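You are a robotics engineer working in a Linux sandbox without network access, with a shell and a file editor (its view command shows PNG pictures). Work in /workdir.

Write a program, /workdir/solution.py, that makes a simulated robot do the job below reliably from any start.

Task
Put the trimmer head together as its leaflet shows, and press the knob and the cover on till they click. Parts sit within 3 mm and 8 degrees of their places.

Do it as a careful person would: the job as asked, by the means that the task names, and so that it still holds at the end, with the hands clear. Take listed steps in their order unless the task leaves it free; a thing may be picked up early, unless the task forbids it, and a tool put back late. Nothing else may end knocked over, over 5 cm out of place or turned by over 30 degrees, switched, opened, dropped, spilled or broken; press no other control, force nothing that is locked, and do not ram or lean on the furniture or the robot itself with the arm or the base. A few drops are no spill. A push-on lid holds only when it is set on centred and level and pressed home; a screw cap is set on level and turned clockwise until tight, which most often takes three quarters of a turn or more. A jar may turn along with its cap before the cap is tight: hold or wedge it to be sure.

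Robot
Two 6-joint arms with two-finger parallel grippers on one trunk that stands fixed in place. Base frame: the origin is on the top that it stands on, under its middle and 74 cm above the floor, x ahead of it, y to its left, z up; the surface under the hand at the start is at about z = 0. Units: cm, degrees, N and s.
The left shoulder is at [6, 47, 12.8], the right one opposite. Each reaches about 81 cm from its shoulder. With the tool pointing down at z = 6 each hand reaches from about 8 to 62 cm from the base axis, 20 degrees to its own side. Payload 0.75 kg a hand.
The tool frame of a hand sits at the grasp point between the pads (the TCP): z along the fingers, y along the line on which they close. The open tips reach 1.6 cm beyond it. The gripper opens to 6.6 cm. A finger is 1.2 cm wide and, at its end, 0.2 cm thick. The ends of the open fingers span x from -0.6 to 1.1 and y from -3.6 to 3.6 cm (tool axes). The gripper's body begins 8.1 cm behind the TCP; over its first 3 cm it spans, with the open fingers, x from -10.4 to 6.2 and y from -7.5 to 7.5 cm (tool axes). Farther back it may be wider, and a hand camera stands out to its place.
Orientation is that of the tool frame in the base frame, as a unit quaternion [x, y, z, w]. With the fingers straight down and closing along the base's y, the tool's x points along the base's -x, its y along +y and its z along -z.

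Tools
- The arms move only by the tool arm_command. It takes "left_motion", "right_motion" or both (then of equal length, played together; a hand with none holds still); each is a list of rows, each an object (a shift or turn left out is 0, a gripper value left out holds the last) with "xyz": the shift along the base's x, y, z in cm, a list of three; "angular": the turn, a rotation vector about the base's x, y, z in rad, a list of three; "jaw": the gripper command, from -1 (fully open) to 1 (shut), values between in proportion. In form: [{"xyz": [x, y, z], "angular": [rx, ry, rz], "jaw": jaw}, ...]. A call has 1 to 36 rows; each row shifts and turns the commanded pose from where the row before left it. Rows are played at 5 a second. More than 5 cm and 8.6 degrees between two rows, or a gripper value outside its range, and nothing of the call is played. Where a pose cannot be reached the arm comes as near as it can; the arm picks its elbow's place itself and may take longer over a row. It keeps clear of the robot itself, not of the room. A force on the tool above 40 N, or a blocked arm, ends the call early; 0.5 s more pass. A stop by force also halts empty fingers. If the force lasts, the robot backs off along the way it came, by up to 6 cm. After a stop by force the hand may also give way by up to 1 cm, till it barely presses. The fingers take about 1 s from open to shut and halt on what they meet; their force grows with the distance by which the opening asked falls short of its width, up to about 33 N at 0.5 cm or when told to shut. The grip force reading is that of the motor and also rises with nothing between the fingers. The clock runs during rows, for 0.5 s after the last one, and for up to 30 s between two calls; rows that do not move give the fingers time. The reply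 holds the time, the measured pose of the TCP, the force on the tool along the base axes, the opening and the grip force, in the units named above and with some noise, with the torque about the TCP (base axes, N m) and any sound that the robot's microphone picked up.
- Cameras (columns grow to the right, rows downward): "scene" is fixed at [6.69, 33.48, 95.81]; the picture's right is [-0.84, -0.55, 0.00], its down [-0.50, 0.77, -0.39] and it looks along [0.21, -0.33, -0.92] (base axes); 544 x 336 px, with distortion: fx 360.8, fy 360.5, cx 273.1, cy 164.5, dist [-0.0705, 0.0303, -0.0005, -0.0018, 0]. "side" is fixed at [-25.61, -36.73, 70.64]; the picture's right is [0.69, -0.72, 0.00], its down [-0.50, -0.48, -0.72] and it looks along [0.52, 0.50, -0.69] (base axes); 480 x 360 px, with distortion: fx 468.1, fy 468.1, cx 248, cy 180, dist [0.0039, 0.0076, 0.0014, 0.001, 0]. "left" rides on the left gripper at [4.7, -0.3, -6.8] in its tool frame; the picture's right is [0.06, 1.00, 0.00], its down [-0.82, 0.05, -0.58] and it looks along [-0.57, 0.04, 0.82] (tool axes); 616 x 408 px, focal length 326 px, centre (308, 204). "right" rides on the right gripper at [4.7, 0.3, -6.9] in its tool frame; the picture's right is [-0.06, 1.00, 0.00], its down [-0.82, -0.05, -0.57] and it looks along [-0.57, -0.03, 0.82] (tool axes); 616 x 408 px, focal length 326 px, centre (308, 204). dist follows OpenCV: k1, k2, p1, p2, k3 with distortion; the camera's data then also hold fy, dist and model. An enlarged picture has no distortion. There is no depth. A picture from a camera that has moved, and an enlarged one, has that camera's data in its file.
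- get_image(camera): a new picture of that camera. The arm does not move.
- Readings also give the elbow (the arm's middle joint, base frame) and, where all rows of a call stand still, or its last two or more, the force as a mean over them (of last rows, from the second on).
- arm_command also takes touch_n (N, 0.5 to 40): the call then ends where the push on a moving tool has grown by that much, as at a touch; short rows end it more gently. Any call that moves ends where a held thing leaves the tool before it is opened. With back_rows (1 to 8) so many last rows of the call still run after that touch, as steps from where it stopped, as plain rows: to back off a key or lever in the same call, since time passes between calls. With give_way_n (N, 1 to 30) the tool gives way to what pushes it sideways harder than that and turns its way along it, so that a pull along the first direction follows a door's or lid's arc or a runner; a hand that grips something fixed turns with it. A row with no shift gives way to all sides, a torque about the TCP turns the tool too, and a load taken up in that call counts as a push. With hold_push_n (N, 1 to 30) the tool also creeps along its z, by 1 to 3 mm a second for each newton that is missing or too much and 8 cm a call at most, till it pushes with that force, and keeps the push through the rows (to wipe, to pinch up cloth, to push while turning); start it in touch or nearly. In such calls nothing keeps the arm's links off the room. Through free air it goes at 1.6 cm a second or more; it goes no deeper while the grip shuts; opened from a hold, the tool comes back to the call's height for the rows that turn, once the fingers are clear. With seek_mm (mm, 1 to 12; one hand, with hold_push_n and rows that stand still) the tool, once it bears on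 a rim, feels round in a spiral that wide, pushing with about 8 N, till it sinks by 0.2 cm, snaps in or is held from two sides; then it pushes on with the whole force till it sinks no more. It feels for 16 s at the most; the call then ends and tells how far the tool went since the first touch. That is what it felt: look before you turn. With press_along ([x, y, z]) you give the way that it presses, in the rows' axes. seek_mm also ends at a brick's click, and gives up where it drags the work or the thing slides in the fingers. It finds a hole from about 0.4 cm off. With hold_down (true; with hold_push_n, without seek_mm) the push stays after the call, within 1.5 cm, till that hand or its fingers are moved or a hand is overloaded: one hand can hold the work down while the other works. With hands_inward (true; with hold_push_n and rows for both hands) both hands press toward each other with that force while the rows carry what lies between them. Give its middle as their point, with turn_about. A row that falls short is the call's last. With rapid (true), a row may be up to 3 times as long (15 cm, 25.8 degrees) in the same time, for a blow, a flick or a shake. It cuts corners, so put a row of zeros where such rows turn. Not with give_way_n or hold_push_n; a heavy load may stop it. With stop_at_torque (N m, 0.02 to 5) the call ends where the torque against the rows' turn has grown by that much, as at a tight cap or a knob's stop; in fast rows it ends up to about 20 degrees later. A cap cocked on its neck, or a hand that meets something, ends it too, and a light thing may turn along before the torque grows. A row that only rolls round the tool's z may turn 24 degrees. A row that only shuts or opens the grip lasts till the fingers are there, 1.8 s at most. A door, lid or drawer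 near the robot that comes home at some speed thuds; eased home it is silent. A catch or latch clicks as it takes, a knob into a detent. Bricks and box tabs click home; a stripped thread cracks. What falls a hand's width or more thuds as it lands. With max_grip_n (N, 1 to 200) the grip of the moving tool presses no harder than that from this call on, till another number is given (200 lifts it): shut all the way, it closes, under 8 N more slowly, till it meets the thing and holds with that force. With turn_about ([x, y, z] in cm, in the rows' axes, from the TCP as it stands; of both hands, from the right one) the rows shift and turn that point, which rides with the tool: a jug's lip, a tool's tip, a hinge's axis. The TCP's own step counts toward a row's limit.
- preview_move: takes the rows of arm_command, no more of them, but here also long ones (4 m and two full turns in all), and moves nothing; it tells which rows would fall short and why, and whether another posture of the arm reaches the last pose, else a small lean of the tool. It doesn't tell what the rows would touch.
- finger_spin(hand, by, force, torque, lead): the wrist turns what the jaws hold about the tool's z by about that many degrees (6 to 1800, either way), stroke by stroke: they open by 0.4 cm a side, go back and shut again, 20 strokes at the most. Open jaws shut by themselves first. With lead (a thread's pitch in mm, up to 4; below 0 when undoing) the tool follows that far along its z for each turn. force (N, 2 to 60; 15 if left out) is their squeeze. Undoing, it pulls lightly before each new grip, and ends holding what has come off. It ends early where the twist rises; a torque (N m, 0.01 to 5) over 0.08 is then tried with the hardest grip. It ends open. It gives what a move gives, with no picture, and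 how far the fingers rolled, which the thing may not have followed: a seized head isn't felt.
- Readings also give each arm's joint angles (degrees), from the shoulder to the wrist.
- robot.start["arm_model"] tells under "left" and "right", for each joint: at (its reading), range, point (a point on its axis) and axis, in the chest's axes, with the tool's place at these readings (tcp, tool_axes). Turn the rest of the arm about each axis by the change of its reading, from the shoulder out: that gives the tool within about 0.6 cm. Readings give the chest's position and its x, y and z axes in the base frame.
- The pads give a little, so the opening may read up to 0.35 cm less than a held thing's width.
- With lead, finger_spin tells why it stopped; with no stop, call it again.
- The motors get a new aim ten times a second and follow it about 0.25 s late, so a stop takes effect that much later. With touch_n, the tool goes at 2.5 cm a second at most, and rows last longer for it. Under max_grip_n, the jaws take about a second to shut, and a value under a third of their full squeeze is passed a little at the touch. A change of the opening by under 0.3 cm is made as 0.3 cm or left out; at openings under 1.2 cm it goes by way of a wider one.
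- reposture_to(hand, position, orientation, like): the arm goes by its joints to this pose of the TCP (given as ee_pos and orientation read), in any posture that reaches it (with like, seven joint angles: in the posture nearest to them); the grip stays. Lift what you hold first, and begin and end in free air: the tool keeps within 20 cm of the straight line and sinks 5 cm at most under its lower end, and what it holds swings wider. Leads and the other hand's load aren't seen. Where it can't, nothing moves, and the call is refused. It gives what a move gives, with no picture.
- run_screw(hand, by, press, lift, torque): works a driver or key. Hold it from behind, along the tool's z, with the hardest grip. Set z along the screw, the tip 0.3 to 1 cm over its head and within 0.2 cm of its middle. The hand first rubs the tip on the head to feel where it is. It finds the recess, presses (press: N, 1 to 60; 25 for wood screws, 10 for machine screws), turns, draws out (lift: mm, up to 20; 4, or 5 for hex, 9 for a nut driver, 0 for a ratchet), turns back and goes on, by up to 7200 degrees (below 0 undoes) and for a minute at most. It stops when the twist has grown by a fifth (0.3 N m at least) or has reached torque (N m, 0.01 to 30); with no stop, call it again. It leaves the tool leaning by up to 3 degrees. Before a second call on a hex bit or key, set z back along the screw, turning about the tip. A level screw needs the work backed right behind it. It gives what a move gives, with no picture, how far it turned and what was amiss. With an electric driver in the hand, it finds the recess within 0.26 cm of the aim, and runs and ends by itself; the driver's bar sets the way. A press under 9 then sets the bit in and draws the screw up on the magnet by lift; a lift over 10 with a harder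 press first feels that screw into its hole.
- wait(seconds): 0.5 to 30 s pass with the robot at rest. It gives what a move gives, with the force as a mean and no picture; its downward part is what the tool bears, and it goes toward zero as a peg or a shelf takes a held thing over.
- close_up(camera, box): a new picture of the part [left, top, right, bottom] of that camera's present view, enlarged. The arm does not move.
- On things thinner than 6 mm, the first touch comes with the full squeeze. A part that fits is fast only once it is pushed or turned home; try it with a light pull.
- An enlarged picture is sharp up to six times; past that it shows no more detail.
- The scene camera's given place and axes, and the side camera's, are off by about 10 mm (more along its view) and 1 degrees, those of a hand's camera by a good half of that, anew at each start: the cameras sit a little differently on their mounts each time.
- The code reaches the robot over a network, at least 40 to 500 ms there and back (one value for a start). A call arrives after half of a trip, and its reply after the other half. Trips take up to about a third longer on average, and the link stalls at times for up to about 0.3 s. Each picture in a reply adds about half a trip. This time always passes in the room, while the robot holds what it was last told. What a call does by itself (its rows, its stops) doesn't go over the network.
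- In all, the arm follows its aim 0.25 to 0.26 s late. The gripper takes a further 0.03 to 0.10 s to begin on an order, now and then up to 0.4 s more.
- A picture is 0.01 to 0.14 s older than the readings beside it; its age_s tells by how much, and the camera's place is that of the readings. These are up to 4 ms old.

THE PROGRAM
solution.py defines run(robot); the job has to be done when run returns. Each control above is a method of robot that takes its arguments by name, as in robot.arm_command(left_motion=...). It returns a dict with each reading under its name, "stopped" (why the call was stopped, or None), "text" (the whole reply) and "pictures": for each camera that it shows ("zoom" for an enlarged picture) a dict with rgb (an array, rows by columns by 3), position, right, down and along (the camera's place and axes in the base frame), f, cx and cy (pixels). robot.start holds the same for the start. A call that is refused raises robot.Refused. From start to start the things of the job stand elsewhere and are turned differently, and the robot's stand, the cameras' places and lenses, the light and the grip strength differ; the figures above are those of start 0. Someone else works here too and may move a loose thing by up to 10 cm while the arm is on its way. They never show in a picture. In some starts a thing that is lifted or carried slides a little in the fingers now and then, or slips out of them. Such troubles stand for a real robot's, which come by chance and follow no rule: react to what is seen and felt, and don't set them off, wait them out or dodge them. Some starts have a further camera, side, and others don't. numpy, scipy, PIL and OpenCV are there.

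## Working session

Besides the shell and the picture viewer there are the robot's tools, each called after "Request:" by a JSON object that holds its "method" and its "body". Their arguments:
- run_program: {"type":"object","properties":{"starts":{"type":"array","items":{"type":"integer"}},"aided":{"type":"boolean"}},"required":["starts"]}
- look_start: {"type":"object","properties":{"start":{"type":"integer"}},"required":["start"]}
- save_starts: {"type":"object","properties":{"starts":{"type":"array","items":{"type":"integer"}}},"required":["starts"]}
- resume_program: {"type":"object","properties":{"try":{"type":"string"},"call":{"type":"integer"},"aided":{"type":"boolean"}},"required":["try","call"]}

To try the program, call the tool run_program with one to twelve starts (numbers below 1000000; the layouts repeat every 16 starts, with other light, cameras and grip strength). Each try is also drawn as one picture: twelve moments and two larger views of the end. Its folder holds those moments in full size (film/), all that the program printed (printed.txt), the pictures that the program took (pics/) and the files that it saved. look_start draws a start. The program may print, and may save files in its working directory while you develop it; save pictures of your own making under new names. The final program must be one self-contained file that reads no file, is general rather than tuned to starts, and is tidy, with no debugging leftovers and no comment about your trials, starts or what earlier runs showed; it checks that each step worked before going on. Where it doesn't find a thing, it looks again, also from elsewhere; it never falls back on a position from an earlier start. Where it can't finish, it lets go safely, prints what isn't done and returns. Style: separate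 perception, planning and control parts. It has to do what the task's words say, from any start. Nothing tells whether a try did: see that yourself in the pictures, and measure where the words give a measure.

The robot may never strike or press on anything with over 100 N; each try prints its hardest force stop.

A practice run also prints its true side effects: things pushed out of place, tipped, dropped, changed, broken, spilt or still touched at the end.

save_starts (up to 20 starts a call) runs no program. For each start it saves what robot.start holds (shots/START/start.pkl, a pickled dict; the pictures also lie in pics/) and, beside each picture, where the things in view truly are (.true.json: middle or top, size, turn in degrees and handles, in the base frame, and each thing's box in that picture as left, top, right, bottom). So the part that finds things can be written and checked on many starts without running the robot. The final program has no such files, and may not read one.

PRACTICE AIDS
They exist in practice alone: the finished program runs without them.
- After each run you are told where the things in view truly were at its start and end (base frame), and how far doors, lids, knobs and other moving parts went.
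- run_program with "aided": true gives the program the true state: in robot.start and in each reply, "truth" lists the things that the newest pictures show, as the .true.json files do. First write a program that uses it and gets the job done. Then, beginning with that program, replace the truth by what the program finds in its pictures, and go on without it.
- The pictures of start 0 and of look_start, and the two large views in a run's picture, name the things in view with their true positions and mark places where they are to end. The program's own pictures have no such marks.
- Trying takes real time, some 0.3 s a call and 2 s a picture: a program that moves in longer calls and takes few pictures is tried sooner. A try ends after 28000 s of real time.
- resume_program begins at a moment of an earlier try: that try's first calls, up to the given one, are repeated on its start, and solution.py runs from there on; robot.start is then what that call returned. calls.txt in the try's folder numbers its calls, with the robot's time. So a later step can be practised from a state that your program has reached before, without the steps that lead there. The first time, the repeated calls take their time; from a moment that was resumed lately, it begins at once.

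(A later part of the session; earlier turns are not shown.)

```bash
cd /workdir; cat src/a_geom.py src/b_shape.py src/c_parts.py
```

```text
"""Puts a string trimmer's head together: two eyelets, hub, spring, spool, knob and cover, in that order.

The parts are found by fitting models of their edges to the hand cameras' pictures. The housing serves to calibrate
the arms. A planner chooses the arm and the grasp for each part, and has it set down on the way where no one arm can
both take and fit it. Each step is checked, and taken up again if it went wrong.
"""

import itertools
import re
from functools import cached_property, lru_cache, partial

import cv2
import numpy as np
from scipy.spatial.distance import cdist
from scipy.spatial.transform import Rotation

# ----------------------------------------------------------------------------
# Geometry: poses are 4 x 4 matrices, lengths are cm, angles are rad
# ----------------------------------------------------------------------------

DEG = np.pi / 180
UP = np.array([0.0, 0.0, 1.0])


def rot(vector):
    return cv2.Rodrigues(np.asarray(vector, float).reshape(3, 1))[0]


def rotvec(matrix):
    return Rotation.from_matrix(matrix).as_rotvec()


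def pose(place=(0, 0, 0), turn=None):
    out = np.eye(4)
    out[:3, 3] = place
    if turn is not None:
        out[:3, :3] = turn
    return out


def upright(x, y, z=0.0, yaw=0.0):
    return pose((x, y, z), rot(UP * yaw))


def raised(a, height):
    return pose(UP * height) @ a


def inv(a):
    return pose(-a[:3, :3].T @ a[:3, 3], a[:3, :3].T)


def apply(a, points):
    return np.asarray(points, float) @ a[:3, :3].T + a[:3, 3]


def twist(six):
    return pose(six[:3], rot(six[3:]))


def untwist(a):
    return np.r_[a[:3, 3], rotvec(a[:3, :3])]


def yaw_of(a):
    return np.arctan2(a[1, 0] - a[0, 1], a[0, 0] + a[1, 1])


def tilt_of(a):
    return np.arccos(np.clip(a[2, 2], -1, 1))


def lean_of(tool):
    return np.pi - tilt_of(tool)


def wrap(angle, period=2 * np.pi):
    return (angle + period / 2) % period - period / 2


def norm(vector):
    return float(np.linalg.norm(vector))


def unit(vector):
    vector = np.asarray(vector, float)
    return vector / np.maximum(np.linalg.norm(vector, axis=-1, keepdims=True), 1e-12)


def polar(radius, angle):
    return np.stack([radius * np.cos(angle), radius * np.sin(angle)], -1)


def lifted(points, z):
    points = np.asarray(points, float)
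    return np.column_stack([points, np.broadcast_to(z, len(points))])


def squared_up(matrix):
    u, _, v = np.linalg.svd(matrix)
    return u @ v


def gap(a, b):
    """The shift and the turn, in the outer frame's axes, that take pose a to pose b."""
    return np.r_[b[:3, 3] - a[:3, 3], rotvec(b[:3, :3] @ a[:3, :3].T)]


def adjoint(a):
    """Carries a twist from a pose's own frame to the outer one."""
    out = np.zeros((6, 6))
    out[:3, :3] = out[3:, 3:] = a[:3, :3]
    out[:3, 3:] = np.cross(a[:3, 3], a[:3, :3].T).T
    return out


# ----------------------------------------------------------------------------
# Models of the parts and of the hand
# ----------------------------------------------------------------------------

class Shape:
    """A solid as a camera sees it: creases, round flanks, and faces that hide things."""

    def __init__(self):
        self.creases = np.zeros((0, 2, 3))
        self.flanks, self.wires = [], []
        self.faces = np.zeros((0, 3, 3))

    def line(self, points, closed=False):
        points = np.asarray(points, float)
        if closed:
            points = np.vstack([points, points[:1]])
        self.creases = np.vstack([self.creases, np.stack([points[:-1], points[1:]], 1)])

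    def strip(self, a, b, closed=False):
        a, b = np.asarray(a, float), np.asarray(b, float)
        if closed:
            a, b = np.vstack([a, a[:1]]), np.vstack([b, b[:1]])
        self.faces = np.vstack([self.faces, np.stack([a[:-1], a[1:], b[1:]], 1),
                                np.stack([a[:-1], b[1:], b[:-1]], 1)])

    def prism(self, foot, top, lines=True, corners=None):
        """A convex solid between two outlines."""
        foot, top = np.asarray(foot, float), np.asarray(top, float)
        self.strip(foot, top, closed=True)
        for outline in (foot, top):
            self.strip(outline[1:], outline[[0] * (len(outline) - 1)])
            if lines:
                self.line(outline, closed=True)
        if lines:
            for k in range(len(foot)) if corners is None else corners:
                self.line([foot[k], top[k]])

    def box(self, low, high, lines=True):
        outline = [(low[0], low[1]), (high[0], low[1]), (high[0], high[1]), (low[0], high[1])]
        self.prism(lifted(outline, low[2]), lifted(outline, high[2]), lines)

    def ring(self, radius, z):
        self.line(lifted(polar(radius, np.arange(72) * 5 * DEG), z), closed=True)

    def turned(self, profile, rings, flanks=()):
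        """A solid of revolution from (radius, z) points; rings and flanks index into them."""
        around = np.arange(36) * 10 * DEG
        circles = [lifted(polar(r, around), z) for r, z in profile]
        for a, b in zip(circles, circles[1:]):
            self.strip(a, b, closed=True)
        for k in rings:
            self.ring(*profile[k])
        self.flanks += [(*profile[k], *profile[k + 1]) for k in flanks]

    def wire(self, points, radius):
        """A round wire that runs about level."""
        self.wires.append((points, radius))
        across = unit(np.cross(np.gradient(points, axis=0), UP))
        lines = [points + 0.9 * radius * way for way in (across, UP, -across, -UP, across)]
        for a, b in zip(lines, lines[1:]):
            self.strip(a, b)

    def add(self, other, place):
        """Takes in another shape; one with round flanks must share this one's axis."""
        self.creases = np.vstack([self.creases, apply(place, other.creases)])
        self.faces = np.vstack([self.faces, apply(place, other.faces)])
        self.wires += [(apply(place, points), radius) for points, radius in other.wires]
        self.flanks += [(r0, z0 + place[2, 3], r1, z1 + place[2, 3]) for r0, z0, r1, z1 in other.flanks]

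    def segments(self, eye):
        """The creases and the outlines of the round faces, for an eye in the shape's frame."""
        out = [self.creases]
        for points, radius in self.wires:
            across = radius * unit(np.cross(np.gradient(points, axis=0), points - eye))
            out += [np.stack([line[:-1], line[1:]], 1) for line in (points + across, points - across)]
        away, bearing = np.hypot(eye[0], eye[1]), np.arctan2(eye[1], eye[0])
        for r0, z0, r1, z1 in self.flanks:
            ratio = (r0 + (r1 - r0) * (eye[2] - z0) / (z1 - z0)) / max(away, 1e-6)
            spread = np.arccos(np.clip(ratio, -1, 1))
            for angle in (bearing + spread, bearing - spread):
                foot = np.r_[polar(r0, angle), z0]
                out.append([[foot, np.r_[polar(r1, angle), z1] if abs(ratio) < 1 else foot]])
        return np.concatenate(out)


def housing_shape():
    """The x axis runs through the eyelet slots; the notches for the cover lie on the y axis."""
    shape, rim, floor = Shape(), 3.8, 0.4
    for mirror in [(1, 1), (1, -1), (-1, 1), (-1, -1)]:
        walls, slots, notches = [], [], []
        for radius, flat, corner, foot in [(5.2, 5.05, 1.24, 0), (4.8, 4.65, 1.19, floor)]:
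            notch = np.arccos(1.06 / radius)
            arc = polar(radius, np.linspace(np.arctan2(corner, flat), notch, 14))
            walls.append(np.vstack([(flat, 0.74), arc]) * mirror)
            slots.append(np.array([(flat, 0), (flat, 0.74)]) * mirror)
            notches.append(polar(radius, np.linspace(np.pi / 2, notch, 4)) * mirror)
            for outline, top in [(walls[-1], rim), (slots[-1], 2.0), (notches[-1], 2.9)]:
                shape.strip(lifted(outline, top), lifted(outline, foot))
                shape.line(lifted(outline, foot))
        for (outer, inner), top in [(walls, rim), (slots, 2.0), (notches, 2.9)]:
            shape.line(lifted(np.vstack([outer, inner[::-1]]), top), closed=top == rim)
            shape.strip(lifted(outer, top), lifted(inner, top))
            if top < rim:
                cheek = lifted([outer[-1], inner[-1]], top), lifted([outer[-1], inner[-1]], rim)
                shape.strip(*cheek)
                for edge in zip(*cheek):
                    shape.line(edge)
    shape.turned([(0, floor), (4.85, floor)], [])
    shape.flanks.append((5.2, 0, 5.2, 2.9))
    post = polar(0.855, np.arange(6) * 60 * DEG)
    shape.prism(lifted(post, floor), lifted(post, 1.38), lines=False)
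    shape.line(lifted(post, 1.38), closed=True)
    shape.turned([(0.74, 1.38), (0.6, 1.56), (0, 1.56)], [1])
    return shape


def eyelet_shape():
    """Two flanges with a web between them; the line's hole runs along x."""
    shape = Shape()
    for x0, x1, half, corner in [(-0.24, 0.24, 0.705, 0.05), (0.24, 0.487, 1.0, 0.18), (-0.24, -0.487, 1.0, 0.18)]:
        centres = np.array([(1, 1), (-1, 1), (-1, -1), (1, -1)]) * (half - corner, 0.9 - corner) + (0, 0.9)
        outline = np.vstack([polar(corner, (k + np.linspace(0, 1, 4)) * np.pi / 2) + c for k, c in enumerate(centres)])
        shape.prism(*(np.roll(lifted(outline, x), 1, axis=1) for x in (x0, x1)), corners=[])
        shape.wires += [(np.array([(x0, y, z), (x1, y, z)]), corner) for y, z in centres]
    for x in (-0.488, 0.488):
        shape.line(np.roll(lifted(polar(0.315, np.arange(24) * 15 * DEG) + (0, 0.9), x), 1, axis=1), closed=True)
    x, y, _ = shape.creases.mean(1).T
    flush = (np.abs(x) < 0.3) & (np.abs(y) < 0.1)
    shape.creases = shape.creases[~flush]
    return shape


def turned_shape(profile, rings, flanks):
    shape = Shape()
    shape.turned(profile, rings, flanks)
    return shape


def cover_shape():
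    """The y axis runs through the two tabs and the pads that mark them."""
    shape = turned_shape([(2.305, 1.1), (4.9, 1.1), (4.9, 0.8), (5.2, 0.8), (5.2, 1.28), (2.7, 1.28), (2.7, 2.58),
                          (2.305, 2.58), (2.305, 1.1)], [0, 3, 4, 5, 6, 7], [3, 5])
    arc = np.linspace(-0.193, 0.193, 5) + np.pi / 2
    for side in (1, -1):
        shape.line(lifted(np.array([(0.67, 5.1), (0.67, 4.27), (-0.67, 4.27), (-0.67, 5.1)]) * side, 1.32))
        tab = np.vstack([polar(5.2, arc), polar(4.84, arc[::-1])]) * side
        shape.prism(lifted(tab, 0), lifted(tab, 0.8), lines=False)
        shape.line(lifted(tab, 0), closed=True)
        for k in (0, 4, 5, 9):
            shape.line([[*tab[k], 0], [*tab[k], 0.8]])
    return shape


def spring_shape():
    shape, turns = Shape(), np.arange(73) / 12
    heights = np.interp(turns, [0, 0.917, 5.083, 6], [0.122, 0.305, 2.295, 2.478])
    shape.wire(lifted(polar(0.896, turns * 2 * np.pi), heights), 0.101)
    return shape


def hub_shape():
    return turned_shape([(0, 0), (1.3, 0), (1.3, 2.18), (1.14, 2.18), (1.054, 2.11), (1.054, 1.41), (0, 1.41)],
                        [1, 2, 3, 4, 5], [1])


def spool_shape():
    return turned_shape([(0, 3), (1.364, 3), (1.364, 0.16), (1.51, 0), (4.15, 0), (4.15, 0.32), (3.8, 0.32), (3.8, 2.3),
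                         (4.15, 2.3), (4.15, 2.61), (1.7, 2.61), (1.7, 4.17), (1.55, 4.32), (0, 4.32)],
                        [2, 3, 4, 5, 8, 9, 10, 11, 12], [4, 8, 10])


def knob_shape():
    return turned_shape([(0, 1.7), (1.75, 1.7), (1.75, 0), (2.6, 0), (2.6, 0.19), (2.2, 0.19), (2.2, 2.3), (2.046, 2.62),
                         (1.2, 2.76), (0, 2.8)], [3, 4, 5, 7], [3, 5, 6])


def finger_shape(opening):
    """Both fingers, in the tool's frame."""
    shape = Shape()
    for side in (1, -1):
        def point(x, up, out=0.0):
            return x, side * (0.506 * opening - 0.027 + 0.099 * up + out), 1.6 - up

        def section(up, half, thick):
            return np.array([point(half, up), point(-half, up), point(-half, up, thick), point(half, up, thick)])

        tip, knuckle = section(0, 0.507, 0.163), section(4, 1.62, 1.6)
        shape.prism(tip, knuckle, lines=False)
        shape.line(tip, closed=True)
        for k in (0, 1, 3):
            shape.line([tip[k], knuckle[k]])
        shape.line([point(0.63, 3.98, -0.002), point(0, 1.78, -0.002), point(-1.11, 5.78, -0.002)])
        sections = [knuckle, section(4.9, 1.9, 2.05), section(5.5, 2.8, 2.3), section(7.5, 2.9, 2.2)]
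        for a, b in zip(sections, sections[1:]):
            shape.prism(a, b, lines=False)
    slant = pose((0.36, 0, 1.6), rot([0, 4.4 * DEG, 0])) @ pose((0, 0, -1.6))
    shape.faces, shape.creases = apply(slant, shape.faces), apply(slant, shape.creases)
    return shape


def hand_hull(opening):
    """Points all over the hand's outside, in the tool's frame."""
    sections = [(0, 0.51, 0.16), (0.7, 0.7, 0.41), (1.4, 0.9, 0.67), (2.2, 1.12, 0.95), (3, 1.35, 1.24), (4, 1.62, 1.6),
                (5.5, 2.8, 2.3), (7.5, 2.9, 2.2)]
    points = [(0.36 - 0.077 * up + along * half, side * (opening / 2 + 0.1 * up + out), 1.6 - up)
              for up, half, thick in sections for along in (-1, 0, 1) for side in (1, -1) for out in (0, thick)]
    for xs, ys, zs in [((-3.5, 0, 3.5), np.linspace(-7.7, 7.7, 8), (-7.8,)), ((-3.5, 3.5), (-7.7, 0, 7.7), (-10, -12)),
                       ((-10.6, -8.3, -6), (-2.7, -0.9, 0.9, 2.7), (-9,)), ((-10.6,), (-2.7, -0.9, 0.9, 2.7), (-11.5, -14)),
                       ((4, 6.4), (-1.4, 0, 1.4), (-6, -9)), ((-4.5, 4.5), (-4.5, 4.5), (-17, -23))]:
        points += itertools.product(xs, ys, zs)
    return np.array(points)


TIP = np.array([0.33, 0, 1.6])
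WIDEST = 6.6


class Grasp:
    """A way to hold a part: its pose in the tool's frame, its width between the pads, and how ill it suits."""

    ONLY_TO_MOVE = 12.0

    def __init__(self, tips, width, yaw, lean, play, cost):
        turn = rot(UP * yaw) @ rot([0, lean, 0]) @ np.diag([-1.0, 1, -1])
        self.hold = inv(pose(np.add(tips, 0.4 * abs(np.sin(lean)) * UP) - turn @ TIP, turn))
        self.width, self.opening, self.cost = width, min(width + 2 * play, WIDEST), cost
        self.fits = cost < self.ONLY_TO_MOVE


def grasps(tips, width, yaws=(0,), most=50, play=1.0, cost=0.0):
    """Grasps that lean by up to so many degrees about the line on which the fingers close."""
    return [Grasp(tips, width, yaw * DEG, lean * DEG, play, cost) for yaw in yaws for lean in range(-most, most + 1, 10)]


def spins(count):
    return [upright(0, 0, 0, 2 * np.pi * k / count) for k in range(count)]


class Kind:
    """A kind of part.

    bulk: rings (inner radius, outer radius, foot, top) that enclose it
    alike: the poses in which it is the same as in its own
    period: the turn about its axis after which it looks the same; None for any
    seats: its poses in the housing's frame
    entry: how far above its seat it first meets the other parts
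    turns: the turns about its axis, in degrees, to try while it is held up on the way in
    lean: by how many degrees the tool may lean while it is fitted
    grip: the force that it is held with
    """

    def __init__(self, name, shape, colour, bulk, alike, holds, period=None, seats=(), entry=0.0, turns=(0, 0),
                 lean=20, grip=15, flips=False, clicks=False):
        self.name, self.shape, self.colour, self.bulk = name, shape, colour, np.array(bulk, float)
        self.grasps, self.period, self.seats, self.entry = holds, period, seats, entry
        self.turns, self.lean, self.grip, self.clicks = np.radians(turns), lean * DEG, grip, clicks
        self.radius, self.height = self.bulk[:, 1].max(), self.bulk[:, 3].max()
        self.middle = UP * self.height / 2
        flip = pose(UP * self.height, rot([np.pi, 0, 0]))
        self.alike = alike + [flip @ other for other in alike] * flips
        self.hull = np.vstack([lifted(polar(radius, np.arange(16) * np.pi / 8), z)
                               for _, radius, foot, top in bulk for z in (foot, top)] + [np.zeros(3)])

    def resting(self, at, turn=np.eye(3)):
        """Its pose on the bench, turned like this and with its middle over a point."""
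        return pose(np.r_[at[:2] - (turn @ self.middle)[:2], -self.lowest(pose(turn=turn))], turn)

    def lowest(self, place):
        return place[2, 3] + (self.shape.faces @ place[2, :3]).min()

    def highest(self, place):
        return place[2, 3] + (self.shape.faces @ place[2, :3]).max()

    def standing(self, at):
        """Guesses at its pose when upright; large parts need but one, since their round edges fit in any turn."""
        yaws = np.arange(12) * self.period / 12 if self.period and self.radius < 3 else [0.0]
        return [upright(at[0], at[1], 0, yaw) for yaw in yaws]

    def toppled(self, at):
        """Guesses at its pose when it has fallen over."""
        side = rot([0, np.pi / 2, 0])
        if self is EYELET:
            turns = [(side, 12, np.pi), (rot([np.pi / 2, 0, 0]), 12, np.pi)]
        elif self is SPRING:
            turns = [(side @ spin[:3, :3], 12, np.pi) for spin in spins(3)]
        else:
            turns = [(side @ side, 1, 0), (side, 24, 2 * np.pi)] if self.radius < 3 else []
        return [self.resting(at, rot(UP * span * k / count) @ turn) for turn, count, span in turns for k in range(count)]


HOUSING = Kind("housing", housing_shape(), "black", [(4.65, 5.2, 0, 3.8), (0, 5.2, 0, 0.4), (0, 0.86, 0, 1.56)], spins(2),
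               sum((grasps([*polar(5.0, at * DEG), 2.1], 0.4, [at + 90, at - 90], 30, 0.7) for at in (30, 58, 122, 150)), []),
               np.pi)
EYELET = Kind("eyelet", eyelet_shape(), "metal", [(0, 1.0, 0, 1.8)], spins(2),
              grasps(0.6 * UP, 0.975, [90]) + grasps(0.6 * UP, 2.0) + grasps(0.6 * UP, 1.15, [72, 108], cost=Grasp.ONLY_TO_MOVE)
              + grasps(0.6 * UP, 2.2, [18, 36, 54, 126, 144, 162], play=0.5, cost=Grasp.ONLY_TO_MOVE + 12), np.pi,
              [upright(4.85, 0, 2.0), upright(-4.85, 0, 2.0)], 1.8, lean=30, flips=True)
HUB = Kind("hub", hub_shape(), "metal", [(0, 1.3, 0, 2.2)], spins(24), grasps(0.8 * UP, 2.6, play=0.8),
           None, [upright(0, 0, 0.4)], 1.16, [turn + past for turn in range(-30, 31, 6) for past in (3, 0)], grip=28)
SPRING = Kind("spring", spring_shape(), "metal", [(0, 1.0, 0, 2.6)], spins(24), grasps(1.2 * UP, 2.0, play=0.8),
              2 * np.pi, [upright(0, 0, 1.81)], 0.77, flips=True)
SPOOL = Kind("spool", spool_shape(), "white", [(0, 4.15, 0, 2.6), (0, 1.7, 0, 4.3)], spins(24), grasps(2.95 * UP, 3.4, most=40),
             None, [upright(0, 0, 0.95)], 3.46, (0, 6, -6, 6, -6))
KNOB = Kind("knob", knob_shape(), "orange", [(0, 2.6, 0, 0.2), (0, 2.2, 0, 2.8)], spins(24), grasps(0.9 * UP, 4.4),
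            None, [upright(0, 0, 3.56)], 1.75, clicks=True)
COVER = Kind("cover", cover_shape(), "blue", [(0, 5.2, 0, 1.3), (0, 2.7, 0, 2.6)], spins(2),
             grasps(1.6 * UP, 5.4, (0, 30, 150), 40) + grasps(1.6 * UP, 5.4, (60, 90, 120), 40, cost=2), np.pi,
             [upright(0, 0, 3.0)], 2.3, (0, 1.5, -1.5, 3, -3), clicks=True)
LEAFLET_HALF_WIDTH, LEAFLET_HEIGHT, LEAFLET_SLOPE = 21.0, 26.5, 0.506
STEPS = [(kind, seat) for kind in (EYELET, HUB, SPRING, SPOOL, KNOB, COVER) for seat in kind.seats]
```

```bash
cd /workdir; cp -r src tmp/src_bak9; cat src/d_fit.py src/e_chain.py src/f_survey.py
```

```text
# ----------------------------------------------------------------------------
# Perception: fitting models to pictures, and calibrating the arms by them
# ----------------------------------------------------------------------------

class Picture:
    """A camera picture with its projection and its gradients."""

    PAD = 160

    def __init__(self, data):
        self.rgb = data["rgb"]
        self.focal = np.array([data["f"], data.get("fy", data["f"])], float)
        self.centre = np.array([data["cx"], data["cy"]], float) - 0.5
        self.dist = np.asarray(data["dist"], float) if "dist" in data else None
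        self.size = np.array(self.rgb.shape[1::-1])
        self.told = pose(data["position"], squared_up(np.column_stack([data["right"], data["down"], data["along"]])))

    def project(self, points):
        """Pixels of points given in the camera's frame."""
        points = np.asarray(points, float)
        flat = points[..., :2] / np.maximum(points[..., 2:], 0.1)
        if self.dist is not None:
            r2 = np.minimum((flat ** 2).sum(-1, keepdims=True), 1.5)
            flat = flat * (1 + self.dist[0] * r2 + self.dist[1] * r2 ** 2)
        return flat * self.focal + self.centre

    def rays(self, pixels):
        flat = (np.asarray(pixels, float) - self.centre) / self.focal
        if self.dist is not None:
            bent = flat
            for _ in range(6):
                r2 = (flat ** 2).sum(-1, keepdims=True)
                flat = bent / (1 + self.dist[0] * r2 + self.dist[1] * r2 ** 2)
        return np.concatenate([flat, np.ones_like(flat[..., :1])], -1)

    def inside(self, pixels, margin=0):
        return ((pixels >= margin) & (pixels <= self.size - 1 - margin)).all(-1)

    @cached_property
    def tone(self):
        """Brightness and two colour differences, on a scale that favours the dark."""
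        root = np.sqrt(self.rgb.astype(np.float32) + 6) * 16
        mix = np.float32([[0.3, 0.5, 0.2], [0.5, 0, -0.5], [-0.25, 0.5, -0.25]])
        return cv2.GaussianBlur(cv2.transform(root, mix), (0, 0), 0.8)

    def colours(self, pixels, image=None):
        pixels = np.asarray(pixels, np.float32)
        shape = pixels.shape[:-1]
        pixels = pixels.reshape(len(pixels), -1, 2)
        image = self.tone if image is None else image
        out = cv2.remap(image, pixels, None, cv2.INTER_LINEAR, borderMode=cv2.BORDER_REPLICATE)
        return out.reshape(*shape, -1)


@lru_cache(maxsize=2)
def edge_maps(picture, blur):
    """The strength of a picture's sharp edges in each of eight directions, widened by `blur` pixels and padded."""
    sharp = cv2.GaussianBlur(picture.tone, (0, 0), 0.9) - cv2.GaussianBlur(picture.tone, (0, 0), 4.0)
    gx, gy = (cv2.Sobel(sharp, cv2.CV_32F, *d, scale=0.125) for d in ((1, 0), (0, 1)))
    xx, yy, xy = (gx * gx).sum(2), (gy * gy).sum(2), (gx * gy).sum(2)
    strength = np.hypot(xx - yy, 2 * xy)
    strength /= strength + max(0.5, 8 * float(np.median(strength)))
    angle = np.arctan2(2 * xy, xx - yy) / 2
    disc = cv2.getStructuringElement(cv2.MORPH_ELLIPSE, (2 * blur + 1,) * 2)
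    maps = (cv2.dilate(strength * np.cos(angle - k * np.pi / 8) ** 8, disc) for k in range(8))
    return [np.pad(cv2.GaussianBlur(edges, (0, 0), 0.5 + blur / 2), Picture.PAD) for edges in maps]


def hidden(points, faces, slack=0.06):
    """Which points lie behind a face; all are given in the camera's frame."""
    out, faces = np.zeros(len(points), bool), faces[(faces[:, :, 2] > 0.5).all(1)]
    if not len(faces) or not len(points):
        return out
    sides = np.cross(faces, np.roll(faces, -1, 1))
    volume = np.einsum("ij,ij->i", sides[:, 0], faces[:, 2])
    keep = np.abs(volume) > 1e-7
    sides = (sides[keep] / volume[keep, None, None]).astype(np.float32)
    corners, spots = (faces[keep, :, :2] / faces[keep, :, 2:]).T, points[:, :2] / np.maximum(points[:, 2:], 0.1)
    low, high, count = corners.min(1), corners.max(1), int(np.sqrt(len(points) / 80)) + 1
    for strip in np.array_split(np.argsort(spots[:, 0]), count):
        for tile in np.array_split(strip[np.argsort(spots[strip, 1])], count):
            near = ((low <= spots[tile].max(0)[:, None]) & (high >= spots[tile].min(0)[:, None])).all(0)
            here = points[tile].astype(np.float32)
            a, b, c = (here @ sides[near, k].T for k in range(3))
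            out[tile] = ((a >= 0) & (b >= 0) & (c >= 0) & (a + b + c > 1 + slack / here[:, 2:])).any(1)
    return out


class Outline:
    """Points on the edges of a shape that a picture should show, with the shape at `place`."""

    def __init__(self, picture, shape, place, screens=None, spacing=5.0):
        segments = shape.segments(inv(place)[:3, 3])
        ends = apply(place, segments)
        pixels = picture.project(ends)
        length = np.linalg.norm(pixels[:, 1] - pixels[:, 0], axis=1)
        length = np.minimum(length, 3000) * (ends[:, :, 2] > 1).all(1)
        run = np.r_[0, np.cumsum(length)]
        at = np.arange(spacing / 2, run[-1], spacing)
        index = np.searchsorted(run, at, "right") - 1
        share = ((at - run[index]) / length[index])[:, None]
        points = segments[index, 0] * (1 - share) + segments[index, 1] * share
        along = unit(pixels[index, 1] - pixels[index, 0])
        normals = along[:, ::-1] * (1, -1)
        seen = apply(place, points)
        keep = np.flatnonzero(picture.inside(picture.project(seen), 3))
        keep = keep[~hidden(seen[keep], apply(place, shape.faces))]
        if screens is not None and len(screens):
            step = np.column_stack([normals[keep], np.zeros(len(keep))])
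            step *= 4 * seen[keep, 2:] / picture.focal[0]
            both = hidden(np.vstack([seen[keep] + step, seen[keep] - step]), screens, 0.1)
            keep = keep[~both.reshape(2, -1).any(0)]
        self.picture, self.index, self.share = picture, index[keep], share[keep]
        self.points, self.normals = points[keep], normals[keep]
        self.pixels = picture.project(seen[keep])

    def __len__(self):
        return len(self.points)

    @property
    def weights(self):
        """Each point's share of the outline; edges that fall on one line in the picture count once."""
        apart = cdist(self.pixels, self.pixels, "sqeuclidean").astype(np.float32)
        weights = 1 / np.exp(-apart / 24).sum(1)
        return weights / weights.sum()

    def search(self, reach):
        """Finds the edges of the picture that cross each normal within `reach` pixels."""
        steps = np.arange(-int(reach) - 4, int(reach) + 5)
        line = self.pixels[:, None] + steps[:, None] * self.normals[:, None]
        along = (self.normals[:, ::-1] * (1, -1))[:, None]
        profile = sum(self.picture.colours(line + k * along) for k in (-3, -1.5, 0, 1.5, 3)) / 5
        slope = np.linalg.norm(profile[:, 2:] - profile[:, :-2], axis=2) / 2
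        before, here, after = slope[:, 2:-4], slope[:, 3:-3], slope[:, 4:-2]
        peak = (here > before) & (here >= after)
        bend = np.minimum(before - 2 * here + after, -1e-6)
        self.offsets = steps[4:-4] + np.clip((before - after) / (2 * bend), -0.5, 0.5)
        sharp = np.maximum(here - np.minimum(slope[:, :-6], slope[:, 6:]), 0) ** 2
        self.strengths = peak * sharp / (sharp + 2.0) * (1 + np.log1p(here / 4))

    def misses(self, place, sigma):
        """Each point's way to its edge in pixels, and how much to trust that."""
        moved = self.picture.project(apply(place, self.points)) - self.pixels
        gaps = self.offsets - (moved * self.normals).sum(1, keepdims=True)
        weights = self.strengths * np.exp(-0.5 * (gaps / sigma) ** 2)
        total = weights.sum(1)
        return (weights * gaps).sum(1) / (total + 1e-9), total / (total + 0.35)

    def jacobian(self, place):
        """The points' motion along their normals for a twist in the shape's frame."""
        seen = apply(place, self.points)
        pull = self.normals * self.picture.focal / seen[:, 2:]
        pull = np.column_stack([pull, -(pull * seen[:, :2]).sum(1) / seen[:, 2]]) @ place[:3, :3]
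        return np.column_stack([pull, np.cross(self.points, pull)])

    def best_shift(self, reach, blur):
        """The shift in the picture at which the most edges match, and their share."""
        reach = int(min(reach, Picture.PAD))
        maps = edge_maps(self.picture, blur)
        which = np.round(np.arctan2(self.normals[:, 1], self.normals[:, 0]) * 8 / np.pi)
        total = np.zeros((2 * reach + 1,) * 2, np.float32)
        corners = np.round(self.pixels).astype(int) + Picture.PAD - reach
        for (u, v), k, weight in zip(corners, which.astype(int) % 8, self.weights):
            total += weight * maps[k][v:v + 2 * reach + 1, u:u + 2 * reach + 1]
        v, u = np.unravel_index(total.argmax(), total.shape)
        return np.array([u, v]) - reach, total[v, u]


def slid(picture, place, shift, pivot):
    """The pose that shows the same view of a shape, `shift` pixels farther in the picture."""
    a = unit(apply(place, pivot))
    b = unit(picture.rays(picture.project(apply(place, pivot)) + shift))
    return pose(turn=rot(np.cross(a, b))) @ place


class Fit:
    """A shape's pose in a camera's frame, with the share of its edges that the pictures bear out."""

    def __init__(self, place, share, count, information):
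        self.place, self.share, self.count, self.information = place, share, count, information
        self.found = self.picture = self.kind = None

    @property
    def evidence(self):
        """By how many edge points the picture speaks for the fit."""
        return (self.share - 0.5) * self.count


def fit_edges(picture, shape, place, prior, stiffness, screens=None):
    """Moves a shape onto the edges of a picture, while a spring of this stiffness draws it to `prior`."""
    information = stiffness
    for sigma in (5, 3, 2, 1.2):
        outline = Outline(picture, shape, place, screens)
        if len(outline) < 8:
            return Fit(place, 0.0, 0, stiffness)
        outline.search(3 * sigma + 2)
        for _ in range(8):
            miss, trust = outline.misses(place, sigma)
            jacobian = outline.jacobian(place)
            weighted = jacobian.T * (trust / (2.0 + sigma ** 2))
            information = stiffness + weighted @ jacobian
            pull = stiffness @ untwist(inv(place) @ prior) + weighted @ miss
            place = place @ twist(1.3 * np.linalg.solve(information, pull))
    return Fit(place, float(outline.misses(place, 1.2)[1] @ outline.weights), len(outline), information)


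def search(picture, shape, guesses, reach, screens=None, blur=3):
    """Slides each guessed pose to where it matches best within `reach` pixels: (score, pose, guess), the best first."""
    found = []
    for guess in guesses:
        outline = Outline(picture, shape, guess, screens, spacing=7)
        if len(outline) >= 8:
            shift, score = outline.best_shift(reach, blur)
            found.append((score, slid(picture, guess, shift, outline.points.mean(0)), guess))
    return sorted(found, key=lambda entry: -entry[0])


def turned_match(picture, shape, place, screens, degrees):
    return Outline(picture, shape, place @ upright(0, 0, 0, degrees * DEG), screens, spacing=4).best_shift(0, 2)[1]


def any_spin(match):
    """The turn in degrees at which a shape's edges match best; half a turn more only if that is clearly better."""
    rough = max(range(-90, 90, 5), key=match)
    return max((rough + half + k for half in (0, 180) for k in range(-5, 6)), key=lambda turn: match(turn) - 0.012 * (turn > 92))


def small_spin(match):
    """The small turn in degrees at which a shape's few marks stand out; none if they are out of sight."""
    turns = np.arange(-18, 19) * 1.5
    matches = np.array([match(turn) for turn in turns])
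    peaks = matches[3:-3] - np.maximum(matches[:-6], matches[6:])
    return turns[3 + peaks.argmax()] if peaks.max() > 0.007 else 0.0


class Chain:
    """One arm's six joints, as the robot describes them."""

    USED = [0, 1, 3, 4, 5, 6]

    def __init__(self, start, side):
        model = start["arm_model"][side]
        chest = pose(start["chest position"], np.transpose(start["chest axes"]))
        self.points = apply(chest, np.array(model["point"])[self.USED])
        self.axes = unit(np.array(model["axis"])[self.USED] @ chest[:3, :3].T)
        self.tool = chest @ pose(model["tcp"], squared_up(np.transpose(model["tool_axes"])))
        self.limits = np.radians(model["range"])[self.USED]
        self.tool, self.points, self.axes = self.forward(-np.radians(model["at"])[self.USED])
        self.shoulder, self.wrist = self.points[1], apply(inv(self.tool), self.points[4])

    def forward(self, angles):
        """The tool's pose, and a point and the direction of each joint's axis."""
        link, points, axes = np.eye(4), np.zeros((6, 3)), np.zeros((6, 3))
        for k, (point, axis) in enumerate(zip(self.points, self.axes)):
            points[k], axes[k] = apply(link, point), link[:3, :3] @ axis
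            turn = rot(axis * angles[k])
            link = link @ pose(point - turn @ point, turn)
        return link @ self.tool, points, axes

    def at(self, angles):
        return self.forward(angles)[0]

    def jacobian(self, angles, point=(0, 0, 0)):
        """Shift of a point of the tool, and the tool's turn, for each joint."""
        tool, points, axes = self.forward(angles)
        return np.vstack([np.cross(axes, apply(tool, point) - points).T, axes.T])

    def solve(self, target):
        """The joint angles for a pose, with the elbow up, or None beyond the arm's length."""
        def turn_between(a, b, axis):
            return np.arctan2(np.cross(a, b) @ axis, a @ b - (a @ axis) * (b @ axis))

        goal = apply(target, self.wrist) - self.shoulder
        upper, lower = self.points[2] - self.shoulder, self.points[4] - self.points[2]
        bend = (goal @ goal - upper @ upper - lower @ lower) / (2 * norm(upper) * norm(lower))
        if abs(bend) >= 1:
            return None
        waist = turn_between(np.cross(self.axes[1], UP), goal, self.axes[0])
        elbow = np.arccos(bend) - turn_between(upper, lower, self.axes[2])
        link = rot(self.axes[0] * waist)
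        stretch = upper + rot(self.axes[2] * elbow) @ lower
        shoulder = turn_between(stretch, goal @ link, self.axes[1])
        link = link @ rot(self.axes[1] * (shoulder + elbow))
        rest = link.T @ target[:3, :3] @ self.tool[:3, :3].T
        roll, across, spin = self.axes[3:]
        pitch = np.arccos(np.clip(spin @ rest @ spin, -1, 1))
        forearm = turn_between(rot(across * pitch) @ spin, rest @ spin, roll)
        rest = (rot(roll * forearm) @ rot(across * pitch)).T @ rest
        angles = np.array([waist, shoulder, elbow, forearm, pitch, turn_between(across, rest @ across, spin)])
        return angles + np.linalg.lstsq(self.jacobian(angles), gap(self.at(angles), target), rcond=1e-3)[0]

    def agree(self, angles, tool):
        """The joint angles that agree best with rounded angles and a rounded pose of the tool."""
        weights = 1 / np.r_[[0.012] * 3, [0.06 * DEG] * 3, [0.05 * DEG] * 6]
        system = np.vstack([self.jacobian(angles), np.eye(6)]) * weights[:, None]
        miss = np.r_[gap(self.at(angles), tool), np.zeros(6)] * weights
        return angles + np.linalg.lstsq(system, miss, rcond=None)[0]

    def read(self, reply, side):
        turn = Rotation.from_quat(reply[side + "_orientation"]).as_matrix()
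        return self.agree(np.radians(reply[side + "_joint angles"])[self.USED], pose(reply[side + "_ee_pos"], turn))


class Stay:
    """The housing, for as long as it rests in one place."""

    SPREAD = np.array([3, 3, 0.01, 0.001, 0.001, 1])

    def __init__(self, place):
        self.place = place

    @property
    def level(self):
        return upright(*self.place[:2, 3], 0, yaw_of(self.place))


class Calibration:
    """How one arm and its camera differ from what the readings tell."""

    SPREAD = np.r_[np.radians([1.5, 0.7, 0.7, 3, 3, 3]), [0.25] * 3, [0.4 * DEG] * 3, [0.5] * 3, [0.5 * DEG] * 3]

    def __init__(self, chain, mount):
        self.chain, self.given_mount = chain, mount
        self.set(np.zeros(18))

    def set(self, values):
        self.values, self.zeros = values, values[:6]
        foot = pose(self.chain.shoulder)
        self.stand = foot @ twist(values[6:12]) @ inv(foot)
        self.mount = self.given_mount @ twist(values[12:])

    def tool(self, angles):
        return self.stand @ self.chain.at(angles + self.zeros)

    def angles(self, tool):
        """The readings at which the tool truly has a pose, or None."""
        angles = self.chain.solve(inv(self.stand) @ tool)
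        return None if angles is None else angles - self.zeros

    def eye(self, angles):
        """The camera's pose, and its twist in the base frame for each calibration value."""
        tool, points, axes = self.chain.forward(angles + self.zeros)
        eye = self.stand @ tool @ self.mount
        joints = adjoint(self.stand) @ np.vstack([np.cross(points, axes).T, axes.T])
        return eye, np.hstack([joints, adjoint(pose(self.chain.shoulder)), adjoint(eye)])


class Survey:
    """Adjusts the arms' calibrations and the parts' poses to all that the hand cameras have seen."""

    FLOOR = np.diag(np.r_[[0.03] * 3, [0.003] * 3] ** 2)

    def __init__(self, calibrations):
        self.calibrations, self.sightings = calibrations, []

    def add(self, calibration, angles, fit, stay=None):
        """Takes in a sighting of a resting part or, with no stay, of the hand's own fingers."""
        weight = np.linalg.inv(np.linalg.inv(fit.information) + self.FLOOR * (1 if stay else 3))
        self.sightings.append((calibration, angles, fit.place, weight, stay))
        self.adjust()

    def merge(self, old, new):
        """Takes two stays to be one, if the part can't have been moved between them; tells whether it did."""
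        flip = min(HOUSING.alike, key=lambda alike: norm(gap(old.place @ alike, new.place)[3:]))
        apart = gap(old.place @ flip, new.place)
        if norm(apart[:3]) > 3 or norm(apart[3:]) > 10 * DEG:
            return False
        turn = adjoint(flip)
        self.sightings = [(calibration, angles, seen @ flip, turn.T @ weight @ turn, new) if stay is old else
                          (calibration, angles, seen, weight, stay)
                          for calibration, angles, seen, weight, stay in self.sightings]
        self.adjust(8)
        return True

    def adjust(self, rounds=3):
        stays = list(dict.fromkeys(s[4] for s in self.sightings if s[4]))
        first = 18 * len(self.calibrations)
        slots = {c: np.arange(18) + 18 * k for k, c in enumerate(self.calibrations)}
        slots.update({s: np.arange(6) + first + 6 * k for k, s in enumerate(stays)})
        for _ in range(rounds):
            priors = [(-c.values, c.SPREAD) for c in self.calibrations]
            priors += [(untwist(inv(s.place) @ s.level), s.SPREAD) for s in stays]
            misses, spreads = map(np.concatenate, zip(*priors))
            stiffness, pull = np.diag(spreads ** -2.0), misses * spreads ** -2.0
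            for calibration, angles, seen, weight, stay in self.sightings:
                if stay:
                    eye, motion = calibration.eye(angles)
                    miss = untwist(inv(stay.place) @ eye @ seen)
                    jacobian = np.hstack([-adjoint(inv(stay.place)) @ motion, np.eye(6)])
                    index = np.r_[slots[calibration], slots[stay]]
                else:
                    miss = untwist(calibration.mount @ seen)
                    jacobian, index = -adjoint(calibration.mount), slots[calibration][12:]
                weighted = jacobian.T @ weight / (1 + miss @ weight @ miss / 40)
                stiffness[np.ix_(index, index)] += weighted @ jacobian
                pull[index] += weighted @ miss
            step = np.linalg.solve(stiffness, pull)
            for calibration in self.calibrations:
                calibration.set(calibration.values + step[slots[calibration]])
            for stay in stays:
                stay.place = stay.place @ twist(step[slots[stay]])
```

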